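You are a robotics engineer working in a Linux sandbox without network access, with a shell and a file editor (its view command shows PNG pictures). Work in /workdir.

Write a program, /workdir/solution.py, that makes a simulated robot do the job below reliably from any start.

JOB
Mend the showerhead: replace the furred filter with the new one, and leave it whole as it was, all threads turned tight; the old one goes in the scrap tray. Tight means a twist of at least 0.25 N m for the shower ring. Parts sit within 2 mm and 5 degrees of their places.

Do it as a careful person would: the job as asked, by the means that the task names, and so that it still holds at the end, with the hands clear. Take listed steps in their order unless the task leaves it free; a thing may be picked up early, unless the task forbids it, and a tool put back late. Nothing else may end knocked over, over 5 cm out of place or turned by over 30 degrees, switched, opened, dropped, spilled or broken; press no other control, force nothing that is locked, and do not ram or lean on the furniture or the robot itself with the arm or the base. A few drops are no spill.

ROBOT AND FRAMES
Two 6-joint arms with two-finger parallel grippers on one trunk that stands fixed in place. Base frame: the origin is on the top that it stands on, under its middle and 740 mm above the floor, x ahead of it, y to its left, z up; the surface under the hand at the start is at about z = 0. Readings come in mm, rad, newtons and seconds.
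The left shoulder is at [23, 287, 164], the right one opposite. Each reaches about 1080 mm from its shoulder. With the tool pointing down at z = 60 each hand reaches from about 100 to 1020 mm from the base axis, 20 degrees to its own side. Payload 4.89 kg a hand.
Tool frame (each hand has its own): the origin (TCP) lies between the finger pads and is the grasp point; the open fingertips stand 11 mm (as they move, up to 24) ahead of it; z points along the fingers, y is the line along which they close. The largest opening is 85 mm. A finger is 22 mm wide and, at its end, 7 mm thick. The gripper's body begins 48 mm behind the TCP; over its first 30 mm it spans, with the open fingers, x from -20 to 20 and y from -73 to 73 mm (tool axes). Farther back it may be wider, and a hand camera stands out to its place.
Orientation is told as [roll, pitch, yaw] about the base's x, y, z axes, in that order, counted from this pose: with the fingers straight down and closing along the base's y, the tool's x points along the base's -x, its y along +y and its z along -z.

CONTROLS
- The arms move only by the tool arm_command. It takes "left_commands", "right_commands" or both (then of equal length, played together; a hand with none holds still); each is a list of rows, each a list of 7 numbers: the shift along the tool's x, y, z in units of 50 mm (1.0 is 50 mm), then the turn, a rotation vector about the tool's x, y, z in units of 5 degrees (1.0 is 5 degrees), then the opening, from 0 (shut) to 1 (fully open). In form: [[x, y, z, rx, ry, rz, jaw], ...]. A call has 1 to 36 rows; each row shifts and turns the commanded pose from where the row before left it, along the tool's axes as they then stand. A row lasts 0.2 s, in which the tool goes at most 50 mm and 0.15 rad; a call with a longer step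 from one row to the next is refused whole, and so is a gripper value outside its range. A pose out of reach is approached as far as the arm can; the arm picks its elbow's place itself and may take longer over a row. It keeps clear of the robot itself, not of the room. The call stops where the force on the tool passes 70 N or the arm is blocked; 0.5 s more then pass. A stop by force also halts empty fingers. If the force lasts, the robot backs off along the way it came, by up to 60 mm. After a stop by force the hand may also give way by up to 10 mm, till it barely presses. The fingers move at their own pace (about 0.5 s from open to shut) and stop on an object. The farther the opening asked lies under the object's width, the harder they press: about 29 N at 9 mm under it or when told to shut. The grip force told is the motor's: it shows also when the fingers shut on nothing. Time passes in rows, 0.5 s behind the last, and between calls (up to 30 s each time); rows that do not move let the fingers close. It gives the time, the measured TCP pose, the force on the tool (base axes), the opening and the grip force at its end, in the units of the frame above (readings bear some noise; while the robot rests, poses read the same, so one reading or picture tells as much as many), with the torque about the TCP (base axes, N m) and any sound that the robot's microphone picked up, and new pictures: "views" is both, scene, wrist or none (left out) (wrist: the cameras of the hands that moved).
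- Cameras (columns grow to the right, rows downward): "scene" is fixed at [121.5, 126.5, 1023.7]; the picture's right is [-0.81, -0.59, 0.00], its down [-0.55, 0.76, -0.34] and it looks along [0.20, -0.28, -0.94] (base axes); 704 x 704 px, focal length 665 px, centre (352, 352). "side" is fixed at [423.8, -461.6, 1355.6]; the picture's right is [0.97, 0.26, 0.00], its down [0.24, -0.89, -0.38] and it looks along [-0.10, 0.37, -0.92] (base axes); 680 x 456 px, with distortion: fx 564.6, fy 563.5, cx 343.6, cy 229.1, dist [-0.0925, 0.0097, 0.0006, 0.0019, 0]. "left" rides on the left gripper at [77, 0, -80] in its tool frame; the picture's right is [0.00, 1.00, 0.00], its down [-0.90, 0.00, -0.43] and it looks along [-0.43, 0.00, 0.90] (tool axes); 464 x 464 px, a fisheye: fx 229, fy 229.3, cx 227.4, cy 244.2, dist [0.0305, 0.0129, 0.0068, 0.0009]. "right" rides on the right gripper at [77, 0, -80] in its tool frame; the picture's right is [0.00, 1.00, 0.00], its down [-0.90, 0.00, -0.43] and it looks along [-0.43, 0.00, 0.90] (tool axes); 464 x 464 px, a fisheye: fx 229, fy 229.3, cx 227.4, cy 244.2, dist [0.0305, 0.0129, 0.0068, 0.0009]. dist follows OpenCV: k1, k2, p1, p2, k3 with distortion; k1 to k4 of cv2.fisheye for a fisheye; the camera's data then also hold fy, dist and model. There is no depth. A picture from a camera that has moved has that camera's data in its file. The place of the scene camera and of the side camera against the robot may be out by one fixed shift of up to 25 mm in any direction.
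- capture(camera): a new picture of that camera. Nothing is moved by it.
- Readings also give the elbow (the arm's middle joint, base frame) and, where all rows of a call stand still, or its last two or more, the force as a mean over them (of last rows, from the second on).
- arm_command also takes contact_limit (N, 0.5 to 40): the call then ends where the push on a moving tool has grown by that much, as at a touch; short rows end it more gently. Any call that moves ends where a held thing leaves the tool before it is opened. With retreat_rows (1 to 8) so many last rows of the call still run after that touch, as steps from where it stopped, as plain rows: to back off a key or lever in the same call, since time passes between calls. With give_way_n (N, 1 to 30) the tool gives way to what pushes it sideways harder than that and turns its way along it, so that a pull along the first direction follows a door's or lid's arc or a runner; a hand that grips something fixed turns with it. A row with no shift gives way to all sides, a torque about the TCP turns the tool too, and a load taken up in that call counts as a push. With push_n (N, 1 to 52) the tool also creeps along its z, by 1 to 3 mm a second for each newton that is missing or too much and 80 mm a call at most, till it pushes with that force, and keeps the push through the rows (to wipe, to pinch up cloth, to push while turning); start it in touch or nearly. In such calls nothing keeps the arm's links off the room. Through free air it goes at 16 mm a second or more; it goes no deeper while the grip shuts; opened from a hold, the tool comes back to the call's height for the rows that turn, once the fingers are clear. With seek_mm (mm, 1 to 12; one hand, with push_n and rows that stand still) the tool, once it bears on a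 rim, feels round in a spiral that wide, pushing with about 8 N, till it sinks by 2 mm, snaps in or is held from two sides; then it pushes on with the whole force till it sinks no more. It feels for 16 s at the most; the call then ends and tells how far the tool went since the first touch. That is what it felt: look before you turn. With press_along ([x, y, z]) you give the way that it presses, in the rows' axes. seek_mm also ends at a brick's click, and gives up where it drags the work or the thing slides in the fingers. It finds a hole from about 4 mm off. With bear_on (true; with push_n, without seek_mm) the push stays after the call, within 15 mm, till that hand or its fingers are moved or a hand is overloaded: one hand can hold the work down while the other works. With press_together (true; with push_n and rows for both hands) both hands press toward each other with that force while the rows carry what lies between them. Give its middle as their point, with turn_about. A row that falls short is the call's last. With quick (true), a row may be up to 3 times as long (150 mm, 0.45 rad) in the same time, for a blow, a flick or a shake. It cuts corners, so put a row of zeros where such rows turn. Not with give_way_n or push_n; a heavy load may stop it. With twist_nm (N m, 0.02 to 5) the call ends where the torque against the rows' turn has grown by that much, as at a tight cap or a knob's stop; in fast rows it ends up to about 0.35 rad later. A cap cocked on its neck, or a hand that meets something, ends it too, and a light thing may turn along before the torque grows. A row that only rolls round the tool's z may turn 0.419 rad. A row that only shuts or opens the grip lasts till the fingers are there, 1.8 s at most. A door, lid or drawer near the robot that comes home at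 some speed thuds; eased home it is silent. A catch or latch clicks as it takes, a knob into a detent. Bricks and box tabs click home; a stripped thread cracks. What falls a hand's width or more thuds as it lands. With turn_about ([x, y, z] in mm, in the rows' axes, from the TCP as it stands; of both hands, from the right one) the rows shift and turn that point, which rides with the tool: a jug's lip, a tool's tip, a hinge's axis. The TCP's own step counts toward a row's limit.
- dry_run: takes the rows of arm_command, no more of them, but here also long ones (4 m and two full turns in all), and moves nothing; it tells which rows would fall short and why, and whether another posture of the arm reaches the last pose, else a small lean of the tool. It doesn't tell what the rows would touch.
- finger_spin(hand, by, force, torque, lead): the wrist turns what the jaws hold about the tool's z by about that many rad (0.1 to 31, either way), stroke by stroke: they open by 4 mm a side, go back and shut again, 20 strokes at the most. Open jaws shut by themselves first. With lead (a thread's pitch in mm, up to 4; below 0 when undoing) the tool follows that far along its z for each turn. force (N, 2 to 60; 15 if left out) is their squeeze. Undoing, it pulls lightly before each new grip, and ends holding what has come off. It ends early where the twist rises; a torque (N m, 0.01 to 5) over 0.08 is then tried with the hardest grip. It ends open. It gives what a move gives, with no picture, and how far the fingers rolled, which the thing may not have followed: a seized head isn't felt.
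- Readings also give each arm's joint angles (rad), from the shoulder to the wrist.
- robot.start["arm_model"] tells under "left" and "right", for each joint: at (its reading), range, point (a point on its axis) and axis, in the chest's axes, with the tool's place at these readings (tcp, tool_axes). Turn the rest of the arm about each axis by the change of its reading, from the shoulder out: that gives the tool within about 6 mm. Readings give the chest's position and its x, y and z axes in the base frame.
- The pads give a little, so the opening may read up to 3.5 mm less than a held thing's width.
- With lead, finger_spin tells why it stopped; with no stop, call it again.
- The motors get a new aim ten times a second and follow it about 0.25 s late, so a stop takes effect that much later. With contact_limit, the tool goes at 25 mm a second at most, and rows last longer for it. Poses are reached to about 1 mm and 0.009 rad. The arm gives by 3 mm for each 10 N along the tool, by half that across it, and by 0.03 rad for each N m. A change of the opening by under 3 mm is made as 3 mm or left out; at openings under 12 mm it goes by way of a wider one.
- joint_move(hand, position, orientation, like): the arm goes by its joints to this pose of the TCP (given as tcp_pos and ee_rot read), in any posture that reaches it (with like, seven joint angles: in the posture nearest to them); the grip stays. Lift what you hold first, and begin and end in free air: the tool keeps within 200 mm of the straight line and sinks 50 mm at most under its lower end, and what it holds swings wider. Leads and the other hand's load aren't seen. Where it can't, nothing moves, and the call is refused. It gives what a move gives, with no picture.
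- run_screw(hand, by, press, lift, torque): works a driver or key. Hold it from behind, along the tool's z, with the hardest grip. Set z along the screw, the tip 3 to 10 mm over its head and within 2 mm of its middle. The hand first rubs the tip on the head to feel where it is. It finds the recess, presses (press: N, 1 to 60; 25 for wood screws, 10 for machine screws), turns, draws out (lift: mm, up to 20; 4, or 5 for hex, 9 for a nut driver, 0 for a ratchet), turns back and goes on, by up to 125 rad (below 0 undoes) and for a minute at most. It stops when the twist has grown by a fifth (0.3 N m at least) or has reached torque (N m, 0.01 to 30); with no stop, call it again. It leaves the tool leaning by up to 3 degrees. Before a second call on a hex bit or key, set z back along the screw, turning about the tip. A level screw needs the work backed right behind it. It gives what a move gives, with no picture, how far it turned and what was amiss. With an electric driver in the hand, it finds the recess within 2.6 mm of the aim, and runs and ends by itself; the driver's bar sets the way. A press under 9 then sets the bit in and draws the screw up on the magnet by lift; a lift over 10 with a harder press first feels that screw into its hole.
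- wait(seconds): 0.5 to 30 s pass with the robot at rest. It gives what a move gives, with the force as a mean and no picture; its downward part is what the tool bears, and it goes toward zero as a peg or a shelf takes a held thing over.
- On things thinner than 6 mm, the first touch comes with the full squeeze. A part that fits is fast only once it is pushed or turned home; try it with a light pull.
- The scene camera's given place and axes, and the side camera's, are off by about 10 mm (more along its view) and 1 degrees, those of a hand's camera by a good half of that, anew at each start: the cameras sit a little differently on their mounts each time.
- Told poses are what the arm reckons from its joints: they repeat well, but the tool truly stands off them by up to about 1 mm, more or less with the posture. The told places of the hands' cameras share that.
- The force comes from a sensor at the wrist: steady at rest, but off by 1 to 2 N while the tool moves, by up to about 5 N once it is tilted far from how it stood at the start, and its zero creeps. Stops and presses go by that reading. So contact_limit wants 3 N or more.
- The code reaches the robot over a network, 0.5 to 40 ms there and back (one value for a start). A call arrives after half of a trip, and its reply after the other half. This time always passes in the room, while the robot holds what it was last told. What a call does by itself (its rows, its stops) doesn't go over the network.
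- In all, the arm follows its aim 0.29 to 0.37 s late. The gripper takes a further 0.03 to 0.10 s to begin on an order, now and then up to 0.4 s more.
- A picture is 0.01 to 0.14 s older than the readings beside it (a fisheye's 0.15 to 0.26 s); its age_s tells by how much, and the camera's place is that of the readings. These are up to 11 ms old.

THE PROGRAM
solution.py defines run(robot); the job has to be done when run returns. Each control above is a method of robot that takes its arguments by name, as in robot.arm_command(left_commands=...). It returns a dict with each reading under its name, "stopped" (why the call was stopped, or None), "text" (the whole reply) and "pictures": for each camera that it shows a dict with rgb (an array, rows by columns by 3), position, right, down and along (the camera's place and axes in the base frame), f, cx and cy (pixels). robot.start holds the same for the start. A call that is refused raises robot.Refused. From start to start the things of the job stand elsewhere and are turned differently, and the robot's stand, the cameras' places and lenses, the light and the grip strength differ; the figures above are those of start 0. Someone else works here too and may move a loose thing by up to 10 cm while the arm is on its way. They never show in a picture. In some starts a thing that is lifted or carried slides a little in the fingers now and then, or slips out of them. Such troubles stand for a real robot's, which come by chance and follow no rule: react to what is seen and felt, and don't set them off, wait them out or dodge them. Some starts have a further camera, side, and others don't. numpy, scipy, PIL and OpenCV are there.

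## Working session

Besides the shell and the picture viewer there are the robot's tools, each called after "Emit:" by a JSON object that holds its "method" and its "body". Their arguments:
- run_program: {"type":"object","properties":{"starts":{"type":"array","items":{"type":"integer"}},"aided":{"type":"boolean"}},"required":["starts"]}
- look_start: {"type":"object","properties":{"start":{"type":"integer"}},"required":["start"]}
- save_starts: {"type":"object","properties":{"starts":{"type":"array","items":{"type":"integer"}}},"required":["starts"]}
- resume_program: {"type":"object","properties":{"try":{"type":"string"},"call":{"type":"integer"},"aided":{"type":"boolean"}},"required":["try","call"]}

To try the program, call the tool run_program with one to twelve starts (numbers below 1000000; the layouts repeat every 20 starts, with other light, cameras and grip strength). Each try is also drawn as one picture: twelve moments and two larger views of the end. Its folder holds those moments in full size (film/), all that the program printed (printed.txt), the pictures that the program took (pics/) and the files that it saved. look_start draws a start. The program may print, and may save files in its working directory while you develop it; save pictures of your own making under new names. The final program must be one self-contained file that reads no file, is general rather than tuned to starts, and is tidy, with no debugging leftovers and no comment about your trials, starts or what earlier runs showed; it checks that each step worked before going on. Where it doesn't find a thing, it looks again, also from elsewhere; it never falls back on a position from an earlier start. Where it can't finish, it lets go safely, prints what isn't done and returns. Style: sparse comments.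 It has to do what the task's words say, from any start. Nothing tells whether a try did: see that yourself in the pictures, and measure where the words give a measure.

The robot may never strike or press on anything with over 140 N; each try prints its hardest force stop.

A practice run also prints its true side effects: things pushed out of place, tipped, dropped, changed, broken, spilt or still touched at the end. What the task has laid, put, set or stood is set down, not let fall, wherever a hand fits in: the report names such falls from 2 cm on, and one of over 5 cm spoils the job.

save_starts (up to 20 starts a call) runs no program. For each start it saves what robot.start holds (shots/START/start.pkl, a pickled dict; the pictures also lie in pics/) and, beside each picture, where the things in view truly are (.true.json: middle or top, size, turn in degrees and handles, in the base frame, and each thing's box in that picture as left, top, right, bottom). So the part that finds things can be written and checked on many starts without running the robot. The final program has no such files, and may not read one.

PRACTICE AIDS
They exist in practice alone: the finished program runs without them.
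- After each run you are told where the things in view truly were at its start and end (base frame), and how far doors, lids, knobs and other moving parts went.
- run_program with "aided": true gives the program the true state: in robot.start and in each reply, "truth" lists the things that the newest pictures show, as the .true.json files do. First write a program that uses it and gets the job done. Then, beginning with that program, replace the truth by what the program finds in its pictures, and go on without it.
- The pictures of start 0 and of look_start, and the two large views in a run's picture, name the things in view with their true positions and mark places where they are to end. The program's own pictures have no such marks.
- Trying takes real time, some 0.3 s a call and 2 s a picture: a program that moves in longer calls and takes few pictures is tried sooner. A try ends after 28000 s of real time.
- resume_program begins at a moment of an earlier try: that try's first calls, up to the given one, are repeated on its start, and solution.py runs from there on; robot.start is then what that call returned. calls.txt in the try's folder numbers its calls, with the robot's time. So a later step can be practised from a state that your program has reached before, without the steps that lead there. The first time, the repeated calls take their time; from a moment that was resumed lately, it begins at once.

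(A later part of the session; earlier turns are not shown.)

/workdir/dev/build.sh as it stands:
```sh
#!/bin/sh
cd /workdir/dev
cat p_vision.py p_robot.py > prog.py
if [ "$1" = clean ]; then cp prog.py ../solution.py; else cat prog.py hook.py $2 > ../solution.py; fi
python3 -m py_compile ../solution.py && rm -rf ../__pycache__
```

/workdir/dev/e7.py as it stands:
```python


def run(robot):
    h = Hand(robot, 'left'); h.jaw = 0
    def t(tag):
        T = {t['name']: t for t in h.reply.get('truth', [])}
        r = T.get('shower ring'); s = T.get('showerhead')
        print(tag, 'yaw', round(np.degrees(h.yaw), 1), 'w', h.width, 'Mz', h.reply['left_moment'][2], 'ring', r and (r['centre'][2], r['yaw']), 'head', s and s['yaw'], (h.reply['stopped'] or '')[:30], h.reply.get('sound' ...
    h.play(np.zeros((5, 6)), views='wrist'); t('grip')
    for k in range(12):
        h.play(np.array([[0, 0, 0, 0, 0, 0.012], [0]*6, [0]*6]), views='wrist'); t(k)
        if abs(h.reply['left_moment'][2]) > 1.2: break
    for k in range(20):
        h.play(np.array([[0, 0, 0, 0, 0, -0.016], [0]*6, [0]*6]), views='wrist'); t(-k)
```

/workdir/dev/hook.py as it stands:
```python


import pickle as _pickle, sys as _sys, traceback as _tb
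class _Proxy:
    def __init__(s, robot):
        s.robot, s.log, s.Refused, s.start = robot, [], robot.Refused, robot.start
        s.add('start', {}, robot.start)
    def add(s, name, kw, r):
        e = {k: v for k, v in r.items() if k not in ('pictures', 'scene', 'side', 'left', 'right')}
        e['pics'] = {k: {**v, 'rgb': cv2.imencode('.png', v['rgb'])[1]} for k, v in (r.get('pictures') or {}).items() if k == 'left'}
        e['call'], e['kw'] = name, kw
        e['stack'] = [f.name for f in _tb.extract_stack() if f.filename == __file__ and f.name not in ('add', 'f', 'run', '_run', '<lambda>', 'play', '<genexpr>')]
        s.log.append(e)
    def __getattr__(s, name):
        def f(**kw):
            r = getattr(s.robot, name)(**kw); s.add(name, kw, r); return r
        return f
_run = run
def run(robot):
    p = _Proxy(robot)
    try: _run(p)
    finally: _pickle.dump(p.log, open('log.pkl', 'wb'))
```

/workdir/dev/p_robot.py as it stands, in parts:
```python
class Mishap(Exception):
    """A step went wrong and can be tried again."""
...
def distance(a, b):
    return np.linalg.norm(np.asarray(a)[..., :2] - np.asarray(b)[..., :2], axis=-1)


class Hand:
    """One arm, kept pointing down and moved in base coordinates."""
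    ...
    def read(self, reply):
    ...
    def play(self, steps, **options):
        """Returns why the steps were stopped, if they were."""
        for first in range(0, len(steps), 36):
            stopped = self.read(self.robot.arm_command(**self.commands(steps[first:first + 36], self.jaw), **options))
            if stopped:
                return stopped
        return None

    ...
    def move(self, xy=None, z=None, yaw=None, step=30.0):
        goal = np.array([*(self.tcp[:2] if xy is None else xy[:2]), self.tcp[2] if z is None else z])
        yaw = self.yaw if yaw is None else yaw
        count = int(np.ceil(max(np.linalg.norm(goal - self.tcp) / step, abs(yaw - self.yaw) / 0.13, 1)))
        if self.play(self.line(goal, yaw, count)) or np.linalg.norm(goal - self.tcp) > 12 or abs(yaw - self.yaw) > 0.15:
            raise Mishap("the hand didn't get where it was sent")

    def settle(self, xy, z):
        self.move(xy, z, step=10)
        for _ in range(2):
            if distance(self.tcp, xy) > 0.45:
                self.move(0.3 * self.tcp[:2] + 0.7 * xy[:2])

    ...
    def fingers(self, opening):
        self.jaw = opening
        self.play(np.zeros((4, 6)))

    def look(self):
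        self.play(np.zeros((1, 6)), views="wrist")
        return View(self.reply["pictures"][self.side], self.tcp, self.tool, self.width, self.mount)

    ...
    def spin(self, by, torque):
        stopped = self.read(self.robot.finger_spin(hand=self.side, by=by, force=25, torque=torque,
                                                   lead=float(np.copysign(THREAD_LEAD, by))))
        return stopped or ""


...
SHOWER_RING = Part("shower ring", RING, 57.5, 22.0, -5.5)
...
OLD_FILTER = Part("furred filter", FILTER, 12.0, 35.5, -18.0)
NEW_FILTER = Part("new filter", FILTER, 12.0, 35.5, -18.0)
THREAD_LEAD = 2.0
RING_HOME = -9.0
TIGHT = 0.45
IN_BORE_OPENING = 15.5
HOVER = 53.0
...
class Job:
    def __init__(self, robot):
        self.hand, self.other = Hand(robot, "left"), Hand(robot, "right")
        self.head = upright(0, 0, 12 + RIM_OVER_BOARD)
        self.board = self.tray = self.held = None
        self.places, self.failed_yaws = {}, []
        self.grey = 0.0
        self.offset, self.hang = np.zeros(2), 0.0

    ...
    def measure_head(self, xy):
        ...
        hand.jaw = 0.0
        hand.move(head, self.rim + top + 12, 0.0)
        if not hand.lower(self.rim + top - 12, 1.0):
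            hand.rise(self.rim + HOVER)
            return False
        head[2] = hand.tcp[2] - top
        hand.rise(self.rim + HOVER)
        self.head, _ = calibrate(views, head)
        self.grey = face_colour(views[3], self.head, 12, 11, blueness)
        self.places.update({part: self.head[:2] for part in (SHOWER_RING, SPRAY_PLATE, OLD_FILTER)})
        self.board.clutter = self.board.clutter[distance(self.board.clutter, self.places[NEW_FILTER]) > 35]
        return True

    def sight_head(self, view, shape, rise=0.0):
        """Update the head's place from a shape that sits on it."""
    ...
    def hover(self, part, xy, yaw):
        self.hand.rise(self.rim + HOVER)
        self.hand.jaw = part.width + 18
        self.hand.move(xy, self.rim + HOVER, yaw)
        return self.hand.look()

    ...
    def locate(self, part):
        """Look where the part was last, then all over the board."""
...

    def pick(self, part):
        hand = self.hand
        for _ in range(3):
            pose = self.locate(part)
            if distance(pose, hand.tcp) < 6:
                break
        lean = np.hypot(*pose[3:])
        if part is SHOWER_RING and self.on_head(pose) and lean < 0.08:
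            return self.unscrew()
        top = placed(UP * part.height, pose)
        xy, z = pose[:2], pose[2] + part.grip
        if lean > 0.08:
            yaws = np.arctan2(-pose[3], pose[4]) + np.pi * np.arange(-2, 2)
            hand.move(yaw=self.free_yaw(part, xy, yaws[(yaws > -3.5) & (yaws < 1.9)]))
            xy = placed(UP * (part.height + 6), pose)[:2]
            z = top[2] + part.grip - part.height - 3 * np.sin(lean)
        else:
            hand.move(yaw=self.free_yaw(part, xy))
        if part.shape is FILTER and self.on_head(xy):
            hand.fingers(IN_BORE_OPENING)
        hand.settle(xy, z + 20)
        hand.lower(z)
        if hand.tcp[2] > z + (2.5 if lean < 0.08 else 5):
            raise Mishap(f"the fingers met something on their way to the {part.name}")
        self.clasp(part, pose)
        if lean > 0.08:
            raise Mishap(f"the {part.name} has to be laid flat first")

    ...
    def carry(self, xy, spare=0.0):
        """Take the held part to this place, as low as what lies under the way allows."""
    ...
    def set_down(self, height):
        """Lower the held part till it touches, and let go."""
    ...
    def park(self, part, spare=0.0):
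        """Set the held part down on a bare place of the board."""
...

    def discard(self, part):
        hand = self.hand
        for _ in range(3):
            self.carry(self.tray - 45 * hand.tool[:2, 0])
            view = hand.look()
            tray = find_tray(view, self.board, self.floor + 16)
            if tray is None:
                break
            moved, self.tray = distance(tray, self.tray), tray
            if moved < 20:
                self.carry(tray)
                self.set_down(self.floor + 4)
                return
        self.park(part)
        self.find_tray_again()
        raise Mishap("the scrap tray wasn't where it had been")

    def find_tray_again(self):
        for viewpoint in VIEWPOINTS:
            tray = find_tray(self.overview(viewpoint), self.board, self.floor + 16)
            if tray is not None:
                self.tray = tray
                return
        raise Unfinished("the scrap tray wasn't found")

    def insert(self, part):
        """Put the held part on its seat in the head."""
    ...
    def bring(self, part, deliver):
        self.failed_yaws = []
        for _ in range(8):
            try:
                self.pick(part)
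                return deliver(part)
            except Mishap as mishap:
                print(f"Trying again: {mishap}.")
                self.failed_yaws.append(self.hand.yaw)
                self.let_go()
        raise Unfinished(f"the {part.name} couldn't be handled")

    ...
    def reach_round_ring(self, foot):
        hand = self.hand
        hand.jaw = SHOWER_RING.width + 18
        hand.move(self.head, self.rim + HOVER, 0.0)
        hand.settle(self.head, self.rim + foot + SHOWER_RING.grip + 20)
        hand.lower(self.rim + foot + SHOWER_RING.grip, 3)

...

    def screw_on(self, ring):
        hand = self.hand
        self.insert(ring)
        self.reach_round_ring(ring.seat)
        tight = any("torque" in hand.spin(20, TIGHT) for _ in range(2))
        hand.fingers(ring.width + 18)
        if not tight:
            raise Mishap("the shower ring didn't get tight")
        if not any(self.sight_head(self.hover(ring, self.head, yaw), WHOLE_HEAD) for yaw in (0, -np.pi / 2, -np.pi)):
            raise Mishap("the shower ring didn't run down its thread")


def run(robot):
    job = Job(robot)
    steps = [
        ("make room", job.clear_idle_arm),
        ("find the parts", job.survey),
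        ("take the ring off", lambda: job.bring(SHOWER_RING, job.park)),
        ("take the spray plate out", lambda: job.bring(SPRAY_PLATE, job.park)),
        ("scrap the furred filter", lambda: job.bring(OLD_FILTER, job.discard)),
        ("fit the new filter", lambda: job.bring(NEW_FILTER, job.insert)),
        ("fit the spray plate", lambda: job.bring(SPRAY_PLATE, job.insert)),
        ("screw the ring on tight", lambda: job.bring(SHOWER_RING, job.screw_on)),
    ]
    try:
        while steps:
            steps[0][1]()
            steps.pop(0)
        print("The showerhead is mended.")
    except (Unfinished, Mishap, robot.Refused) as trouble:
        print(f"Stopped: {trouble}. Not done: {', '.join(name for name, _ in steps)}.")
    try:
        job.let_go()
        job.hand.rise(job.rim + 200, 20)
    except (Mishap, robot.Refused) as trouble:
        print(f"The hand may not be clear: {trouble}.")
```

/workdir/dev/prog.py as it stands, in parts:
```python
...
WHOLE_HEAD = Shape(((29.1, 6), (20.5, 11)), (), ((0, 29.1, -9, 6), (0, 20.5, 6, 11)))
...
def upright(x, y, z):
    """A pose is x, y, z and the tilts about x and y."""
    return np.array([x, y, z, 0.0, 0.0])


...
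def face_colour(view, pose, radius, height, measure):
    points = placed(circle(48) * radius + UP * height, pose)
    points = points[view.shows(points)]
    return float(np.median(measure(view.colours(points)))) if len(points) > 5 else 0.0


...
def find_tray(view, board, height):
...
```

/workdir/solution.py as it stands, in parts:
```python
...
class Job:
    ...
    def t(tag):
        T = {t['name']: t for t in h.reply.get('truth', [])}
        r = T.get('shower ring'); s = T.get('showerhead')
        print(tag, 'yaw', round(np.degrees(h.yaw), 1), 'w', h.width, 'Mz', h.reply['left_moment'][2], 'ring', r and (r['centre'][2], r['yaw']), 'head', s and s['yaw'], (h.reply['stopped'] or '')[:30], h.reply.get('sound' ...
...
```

Emit:
{"method": "resume_program", "body": {"try": "013_start51", "call": 153, "aided": true}}

```text
start 51: the program ran to its end; ended at 390 s after 33 calls; force stops 0; side effects: sh bezel is still touched; picture: runs/014_start51/film.png
truly, at the start (base frame, mm): filter middle [196.0, -251.0, 21.0], turned -53.0 degrees; spray plate middle [300.0, -80.0, 55.0], turned -90.0 degrees; shower ring middle [300.0, -80.0, 50.0], turned -90.0 degrees; scrap top [380.0, 190.0, 16.0], turned -90.0 degrees; showerhead leaflet middle [628.0, -61.0, 133.0], turned -90.0 degrees; scrap tray middle [380.0, 190.0, 23.0], turned -90.0 degrees; blue work board middle [350.0, -50.0, 16.0], turned -90.0 degrees; showerhead middle [300.0, -4.0, 32.0], turned -90.0 degrees; letter box door of flat 7 middle [262.0, -646.0, 267.0], turned to 0.0 degrees (shut 0.0, open 88.0)
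truly, at the end (base frame, mm): filter middle [300.0, -77.0, 43.0], turned -54.0 degrees; spray plate middle [300.0, -76.0, 55.0], turned -90.0 degrees; shower ring middle [301.0, -76.0, 51.0], turned 23.0 degrees; furred filter middle [382.0, 190.0, 25.0], turned -90.0 degrees; scrap top [380.0, 190.0, 16.0], turned -90.0 degrees; showerhead middle [300.0, 0.0, 32.0], turned -89.0 degrees; blue work board middle [350.0, -50.0, 16.0], turned -90.0 degrees; scrap tray middle [380.0, 190.0, 23.0], turned -90.0 degrees; showerhead leaflet middle [628.0, -61.0, 133.0], turned -90.0 degrees
truly, parts that move: letter box door of flat 7 turns from 0 (shut) to 88 (open) degrees: 0 at the start, 0 to 0 on the way, 0 at the end
grip yaw -113.6 w 56.0 Mz 0.01 ring (50.0, 22.0) head -90.0  
0 yaw -114.1 w 56.0 Mz 0.07 ring (50.0, 21.0) head -91.0  
1 yaw -114.3 w 56.0 Mz 0.58 ring (50.0, 21.0) head -91.0  
2 yaw -114.4 w 56.0 Mz 0.73 ring (50.0, 21.0) head -91.0  
3 yaw -114.8 w 56.0 Mz 0.96 ring (50.0, 21.0) head -91.0  
4 yaw -115.1 w 56.0 Mz 1.01 ring (50.0, 21.0) head -91.0  
5 yaw -115.7 w 56.3 Mz 1.17 ring (50.0, 20.0) head -91.0  
6 yaw -117.2 w 56.3 Mz 0.81 ring (50.0, 20.0) head -91.0  
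7 yaw -117.7 w 56.8 Mz 0.81 ring (50.0, 20.0) head -91.0  
8 yaw -118.2 w 56.8 Mz 0.87 ring (50.0, 20.0) head -91.0  
9 yaw -119.1 w 56.8 Mz 0.83 ring (50.0, 20.0) head -91.0  
10 yaw -119.6 w 56.8 Mz 0.84 ring (50.0, 20.0) head -91.0  
11 yaw -120.5 w 57.1 Mz 0.76 ring (50.0, 20.0) head -91.0  
0 yaw -120.6 w 57.1 Mz 0.28 ring (50.0, 20.0) head -91.0  
-1 yaw -120.4 w 57.1 Mz -0.19 ring (50.0, 20.0) head -91.0  
-2 yaw -119.7 w 57.1 Mz -0.2 ring (50.0, 20.0) head -90.0  
-3 yaw -118.2 w 56.8 Mz -0.08 ring (50.0, 20.0) head -90.0  
-4 yaw -117.3 w 56.8 Mz -0.09 ring (50.0, 20.0) head -90.0  
-5 yaw -116.5 w 56.3 Mz -0.07 ring (50.0, 20.0) head -90.0  
-6 yaw -115.7 w 56.3 Mz -0.09 ring (50.0, 21.0) head -90.0  
-7 yaw -115.4 w 56.3 Mz -0.43 ring (50.0, 21.0) head -90.0  
-8 yaw -114.8 w 56.0 Mz -0.53 ring (51.0, 21.0) head -90.0  
-9 yaw -113.9 w 56.0 Mz -0.68 ring (51.0, 21.0) head -90.0  
-10 yaw -113.3 w 56.0 Mz -0.77 ring (51.0, 21.0) head -89.0  
-11 yaw -112.6 w 56.0 Mz -0.91 ring (51.0, 22.0) head -89.0  
-12 yaw -111.9 w 56.3 Mz -1.05 ring (51.0, 22.0) head -89.0  
-13 yaw -110.6 w 56.3 Mz -0.81 ring (51.0, 22.0) head -89.0  
-14 yaw -109.5 w 56.8 Mz -0.81 ring (51.0, 22.0) head -89.0  
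-15 yaw -108.7 w 56.8 Mz -0.86 ring (51.0, 22.0) head -89.0  
-16 yaw -107.7 w 57.1 Mz -0.86 ring (51.0, 22.0) head -89.0  
-17 yaw -106.6 w 57.1 Mz -0.75 ring (51.0, 22.0) head -89.0  
-18 yaw -105.8 w 57.1 Mz -0.75 ring (51.0, 23.0) head -89.0  
-19 yaw -105.0 w 57.7 Mz -0.71 ring (51.0, 23.0) head -89.0
```

```bash
cd /workdir/dev; python3 - <<'EOF'
s=open('e7.py').read()
a=s.index("    for k in range(12)"); b=s.index("    for k in range(20)")
s=s[:a]+s[b:].replace('-0.016','-0.011').replace('range(20)','range(16)')
open('e7.py','w').write(s)
EOF
cat p_vision.py p_robot.py e7.py > ../solution.py
```

```text
(no output)
```

Emit:
{"method": "resume_program", "body": {"try": "013_start51", "call": 153, "aided": true}}

```text
start 51: the program ran to its end; ended at 369 s after 17 calls; force stops 0; side effects: sh bezel is still touched; picture: runs/015_start51/film.png
truly, at the start (base frame, mm): filter middle [196.0, -251.0, 21.0], turned -53.0 degrees; spray plate middle [300.0, -80.0, 55.0], turned -90.0 degrees; shower ring middle [300.0, -80.0, 50.0], turned -90.0 degrees; scrap top [380.0, 190.0, 16.0], turned -90.0 degrees; showerhead leaflet middle [628.0, -61.0, 133.0], turned -90.0 degrees; scrap tray middle [380.0, 190.0, 23.0], turned -90.0 degrees; blue work board middle [350.0, -50.0, 16.0], turned -90.0 degrees; showerhead middle [300.0, -4.0, 32.0], turned -90.0 degrees; letter box door of flat 7 middle [262.0, -646.0, 267.0], turned to 0.0 degrees (shut 0.0, open 88.0)
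truly, at the end (base frame, mm): spray plate middle [300.0, -77.0, 55.0], turned -90.0 degrees; shower ring middle [301.0, -77.0, 51.0], turned 24.0 degrees; furred filter middle [382.0, 190.0, 25.0], turned -90.0 degrees; scrap top [380.0, 190.0, 16.0], turned -90.0 degrees; showerhead middle [300.0, -1.0, 32.0], turned -89.0 degrees; blue work board middle [350.0, -50.0, 16.0], turned -90.0 degrees; scrap tray middle [380.0, 190.0, 23.0], turned -90.0 degrees; showerhead leaflet middle [628.0, -61.0, 133.0], turned -90.0 degrees
truly, parts that move: letter box door of flat 7 turns from 0 (shut) to 88 (open) degrees: 0 at the start, 0 to 0 on the way, 0 at the end
grip yaw -113.6 w 56.0 Mz 0.01 ring (50.0, 22.0) head -90.0  
0 yaw -113.5 w 56.0 Mz -0.12 ring (50.0, 22.0) head -90.0  
-1 yaw -113.4 w 56.0 Mz -0.48 ring (51.0, 22.0) head -90.0  
-2 yaw -113.0 w 56.0 Mz -0.67 ring (51.0, 22.0) head -90.0  
-3 yaw -112.6 w 56.0 Mz -0.7 ring (51.0, 22.0) head -90.0  
-4 yaw -112.1 w 56.0 Mz -0.8 ring (51.0, 22.0) head -90.0  
-5 yaw -111.4 w 56.0 Mz -0.95 ring (51.0, 23.0) head -89.0  
-6 yaw -111.0 w 56.3 Mz -0.99 ring (51.0, 23.0) head -89.0  
-7 yaw -109.9 w 56.3 Mz -0.81 ring (51.0, 23.0) head -89.0  
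-8 yaw -109.3 w 56.3 Mz -0.83 ring (51.0, 23.0) head -89.0  
-9 yaw -108.7 w 56.8 Mz -0.81 ring (51.0, 23.0) head -89.0  
-10 yaw -108.1 w 56.8 Mz -0.74 ring (51.0, 23.0) head -89.0  
-11 yaw -107.5 w 56.8 Mz -0.83 ring (51.0, 23.0) head -89.0  
-12 yaw -107.0 w 56.8 Mz -0.85 ring (51.0, 24.0) head -89.0  
-13 yaw -106.5 w 57.1 Mz -0.84 ring (51.0, 24.0) head -89.0  
-14 yaw -105.5 w 57.1 Mz -0.73 ring (51.0, 24.0) head -89.0  
-15 yaw -104.7 w 57.1 Mz -0.71 ring (51.0, 24.0) head -89.0
```

```bash
cd /workdir/dev; cat > e8.py <<'EOF'


def run(robot):
    h = Hand(robot, 'left'); h.jaw = 0
    def rel():
        T = {t['name']: t for t in h.reply.get('truth', [])}
        r = T.get('shower ring'); s = T.get('showerhead')
        return r and s and (round(r['yaw'] - s['yaw']), r['centre'], s['yaw'])
    def breakaway():
        h.jaw = 0; h.play(np.zeros((5, 6)), views='wrist'); out = []; a = rel()
        for k in range(14):
            h.play(np.array([[0, 0, 0, 0, 0, -0.011], [0]*6, [0]*6])); out.append(h.reply['left_moment'][2])
        h.play(np.zeros((1, 6)), views='wrist')
        print('  undo', out, a, rel())
        h.fingers(75)
    for force, torque in ((8, 0.15), (8, 0.3), (8, 0.45), (14, 0.45)):
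        h.move(yaw=0.0)
        r = robot.finger_spin(hand='left', by=20, force=force, torque=torque, lead=2.0); h.read(r)
        print(force, torque, r['stopped'], r.get('fingers rolled'), r.get('sound'), h.tcp)
        breakaway()
EOF
cat p_vision.py p_robot.py e8.py > ../solution.py
```

```text
(no output)
```

Emit:
{"method": "resume_program", "body": {"try": "013_start51", "call": 152, "aided": true}}

```text
start 51: the program ran to its end; ended at 474 s after 76 calls; force stops 0; side effects: none; picture: runs/016_start51/film.png
truly, at the start (base frame, mm): filter middle [196.0, -251.0, 21.0], turned -53.0 degrees; spray plate middle [300.0, -80.0, 55.0], turned -90.0 degrees; shower ring middle [300.0, -80.0, 50.0], turned -90.0 degrees; scrap top [380.0, 190.0, 16.0], turned -90.0 degrees; showerhead leaflet middle [628.0, -61.0, 133.0], turned -90.0 degrees; scrap tray middle [380.0, 190.0, 23.0], turned -90.0 degrees; blue work board middle [350.0, -50.0, 16.0], turned -90.0 degrees; showerhead middle [300.0, -4.0, 32.0], turned -90.0 degrees; letter box door of flat 7 middle [262.0, -646.0, 267.0], turned to 0.0 degrees (shut 0.0, open 88.0)
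truly, at the end (base frame, mm): filter middle [301.0, -78.0, 43.0], turned -53.0 degrees; spray plate middle [300.0, -77.0, 55.0], turned -90.0 degrees; shower ring middle [301.0, -77.0, 50.0], turned 24.0 degrees; furred filter middle [381.0, 190.0, 25.0], turned -90.0 degrees; scrap top [380.0, 190.0, 16.0], turned -90.0 degrees; showerhead middle [300.0, -1.0, 32.0], turned -89.0 degrees; blue work board middle [350.0, -50.0, 16.0], turned -90.0 degrees; scrap tray middle [380.0, 190.0, 23.0], turned -90.0 degrees; showerhead leaflet middle [628.0, -61.0, 133.0], turned -90.0 degrees
truly, parts that move: letter box door of flat 7 turns from 0 (shut) to 88 (open) degrees: 0 at the start, 0 to 0 on the way, 0 at the end
8 0.15 the twist at the wrist rose to the torque asked for 11.956 None [299.7 -78.9  67.5]
  undo [-0.52, -0.74, -0.74, -0.77, -0.78, -0.69, -0.7, -0.7, -0.71, -0.67, -0.65, -0.63, -0.64, -0.63] (112, [300.0, -78.0, 50.0], -90.0) (112, [301.0, -77.0, 51.0], -89.0)
8 0.3 the twist at the wrist rose to the torque asked for 0.0 None [299.3 -78.6  66.9]
  undo [-0.26, -0.29, -0.3, -0.26, -0.23, -0.21, -0.18, -0.12, -0.11, -0.1, -0.07, -0.08, -0.18, -0.32] (113, [299.0, -78.0, 50.0], -90.0) (113, [301.0, -78.0, 50.0], -89.0)
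8 0.45 the twist at the wrist rose to the torque asked for 0.0 None [298.7 -77.5  67.1]
  undo [-0.29, -0.39, -0.29, -0.35, -0.28, -0.31, -0.3, -0.18, -0.23, -0.22, -0.11, -0.11, -0.08, -0.08] (113, [299.0, -78.0, 50.0], -90.0) (114, [300.0, -78.0, 50.0], -90.0)
14 0.45 the twist at the wrist rose to the torque asked for 0.017 None [298.1 -77.6  67.8]
  undo [-0.21, -0.36, -0.32, -0.25, -0.33, -0.29, -0.3, -0.25, -0.23, -0.21, -0.1, -0.08, -0.09, -0.08] (113, [300.0, -77.0, 50.0], -90.0) (113, [301.0, -77.0, 50.0], -89.0)
```

```bash
cd /workdir/dev; cat > e8.py <<'EOF'


def run(robot):
    h = Hand(robot, 'left')
    for torque in (1.0, 1.5, 2.0, 3.0):
        r = robot.finger_spin(hand='left', by=2, force=60, torque=torque, lead=2.0); h.read(r)
        print(torque, r['stopped'], r.get('fingers rolled'), r.get('sound'), h.tcp)
EOF
cat p_vision.py p_robot.py e8.py > ../solution.py
```

```text
(no output)
```

Emit:
{"method": "resume_program", "body": {"try": "013_start51", "call": 153, "aided": true}}

```text
start 51: the program ran to its end; ended at 443 s after 4 calls; force stops 0; side effects: none; picture: runs/017_start51/film.png
truly, at the start (base frame, mm): filter middle [196.0, -251.0, 21.0], turned -53.0 degrees; spray plate middle [300.0, -80.0, 55.0], turned -90.0 degrees; shower ring middle [300.0, -80.0, 50.0], turned -90.0 degrees; scrap top [380.0, 190.0, 16.0], turned -90.0 degrees; showerhead leaflet middle [628.0, -61.0, 133.0], turned -90.0 degrees; scrap tray middle [380.0, 190.0, 23.0], turned -90.0 degrees; blue work board middle [350.0, -50.0, 16.0], turned -90.0 degrees; showerhead middle [300.0, -4.0, 32.0], turned -90.0 degrees; letter box door of flat 7 middle [262.0, -646.0, 267.0], turned to 0.0 degrees (shut 0.0, open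 88.0)
truly, at the end (base frame, mm): spray plate middle [298.0, -78.0, 55.0], turned -91.0 degrees; shower ring middle [299.0, -78.0, 50.0], turned 20.0 degrees; furred filter middle [382.0, 190.0, 25.0], turned -90.0 degrees; scrap top [380.0, 190.0, 16.0], turned -90.0 degrees; showerhead middle [300.0, -2.0, 32.0], turned -91.0 degrees; blue work board middle [350.0, -50.0, 16.0], turned -90.0 degrees; scrap tray middle [380.0, 190.0, 23.0], turned -90.0 degrees; showerhead leaflet middle [628.0, -61.0, 133.0], turned -90.0 degrees
truly, parts that move: letter box door of flat 7 turns from 0 (shut) to 88 (open) degrees: 0 at the start, 0 to 0 on the way, 0 at the end
1.0 None 2.007 None [300.  -77.5  67.3]
1.5 None 2.007 None [299.5 -77.1  67.3]
2.0 None 2.007 None [298.7 -77.6  68.8]
3.0 None 2.007 None [299.6 -77.8  68.9]
```

```bash
cd /workdir/dev; python3 - <<'EOF'
s=open('p_robot.py').read()
def rep(a,b):
    global s
    assert s.count(a)==1, (a,s.count(a))
    s=s.replace(a,b)
rep("TIGHT = 0.45\n","TWISTS = (0.4, 0.4, 0.35, 0.3)\n")
rep("self.board = self.tray = self.held = None","self.board = self.tray = self.held = self.first_place = None")
rep('''        self.grey = face''','''        self.first_place = self.head[:2].copy()
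        self.grey = face''')
rep('''    def pick(self, part):
        hand = self.hand
        for _ in range(3):
            pose = self.locate(part)
            if distance(pose, hand.tcp) < 6:
                break
        lean''','''    def approach(self, part):
        """Locate the part, till it is seen from straight above."""
        for _ in range(3):
            pose = self.locate(part)
            if distance(pose, self.hand.tcp) < 6:
                break
        return pose

    def pick(self, part, pose):
        hand = self.hand
        lean''')
rep('''                self.pick(part)
                return deliver(part)''','''                pose = self.approach(part)
                if part is OLD_FILTER and distance(pose, self.tray) < 36 and pose[2] < self.floor + 20:
                    return
                self.pick(part, pose)
                return deliver(part)''')
a=s.index('    def discard(self'); b=s.index('    def find_tray_again')
s=s[:a]+'''    def discard(self, part):
        hand = self.hand
        for _ in range(3):
            self.carry(self.tray - 45 * hand.tool[:2, 0])
            tray = find_tray(hand.look(), self.board, self.floor + 16)
            if tray is None:
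                break
            moved, self.tray = distance(tray, self.tray), tray
            if moved < 20:
                self.carry(tray)
                self.set_down(self.floor + TRAY_FLOOR)
                view, pose = self.hover(part, tray, hand.yaw), upright(*tray, self.floor + TRAY_FLOOR)
                if not face_colour(view, pose, 13, 5, redness) < 0.75 < face_colour(view, pose, 28, 0, redness):
                    raise Mishap(f"the {part.name} wasn't seen in the scrap tray")
                return
        self.park(part)
        self.find_tray_again()
        raise Mishap("the scrap tray wasn't where it had been")

'''+s[b:]
rep("THREAD_LEAD = 2.0\n","TRAY_FLOOR = 4.0\nTHREAD_LEAD = 2.0\n")
a=s.index('    def screw_on(self'); b=s.index('def run(robot)')
s=s[:a]+'''    def screw_on(self, ring):
        hand = self.hand
        self.insert(ring)
        self.reach_round_ring(ring.seat)
        hand.spin(18, TWISTS[0])
        tight = any("torque" in hand.spin(4, twist) and abs(hand.reply["fingers rolled"]) < 0.5 for twist in TWISTS)
        hand.fingers(ring.width + 18)
        if not tight:
            raise Mishap("the shower ring didn't get tight")
        if not any(self.sight_head(self.hover(ring, self.head, yaw), WHOLE_HEAD) for yaw in (0, -np.pi / 2, -np.pi)):
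            raise Mishap("the shower ring didn't run down its thread")

    def slide_head_back(self):
        """Turning the ring makes the head creep in its chocks."""
        if distance(self.head, self.first_place) > 1:
            self.reach_round_ring(RING_HOME)
            self.hand.fingers(SHOWER_RING.width - 12)
            self.hand.settle(self.first_place, self.hand.tcp[2])
            self.hand.fingers(SHOWER_RING.width + 18)


'''+s[b:]
rep('''job.screw_on)),
''','''job.screw_on)),
        ("slide the head back to its place", job.slide_head_back),
''')
open('p_robot.py','w').write(s)
EOF
./build.sh
```

```text
(no output)
```

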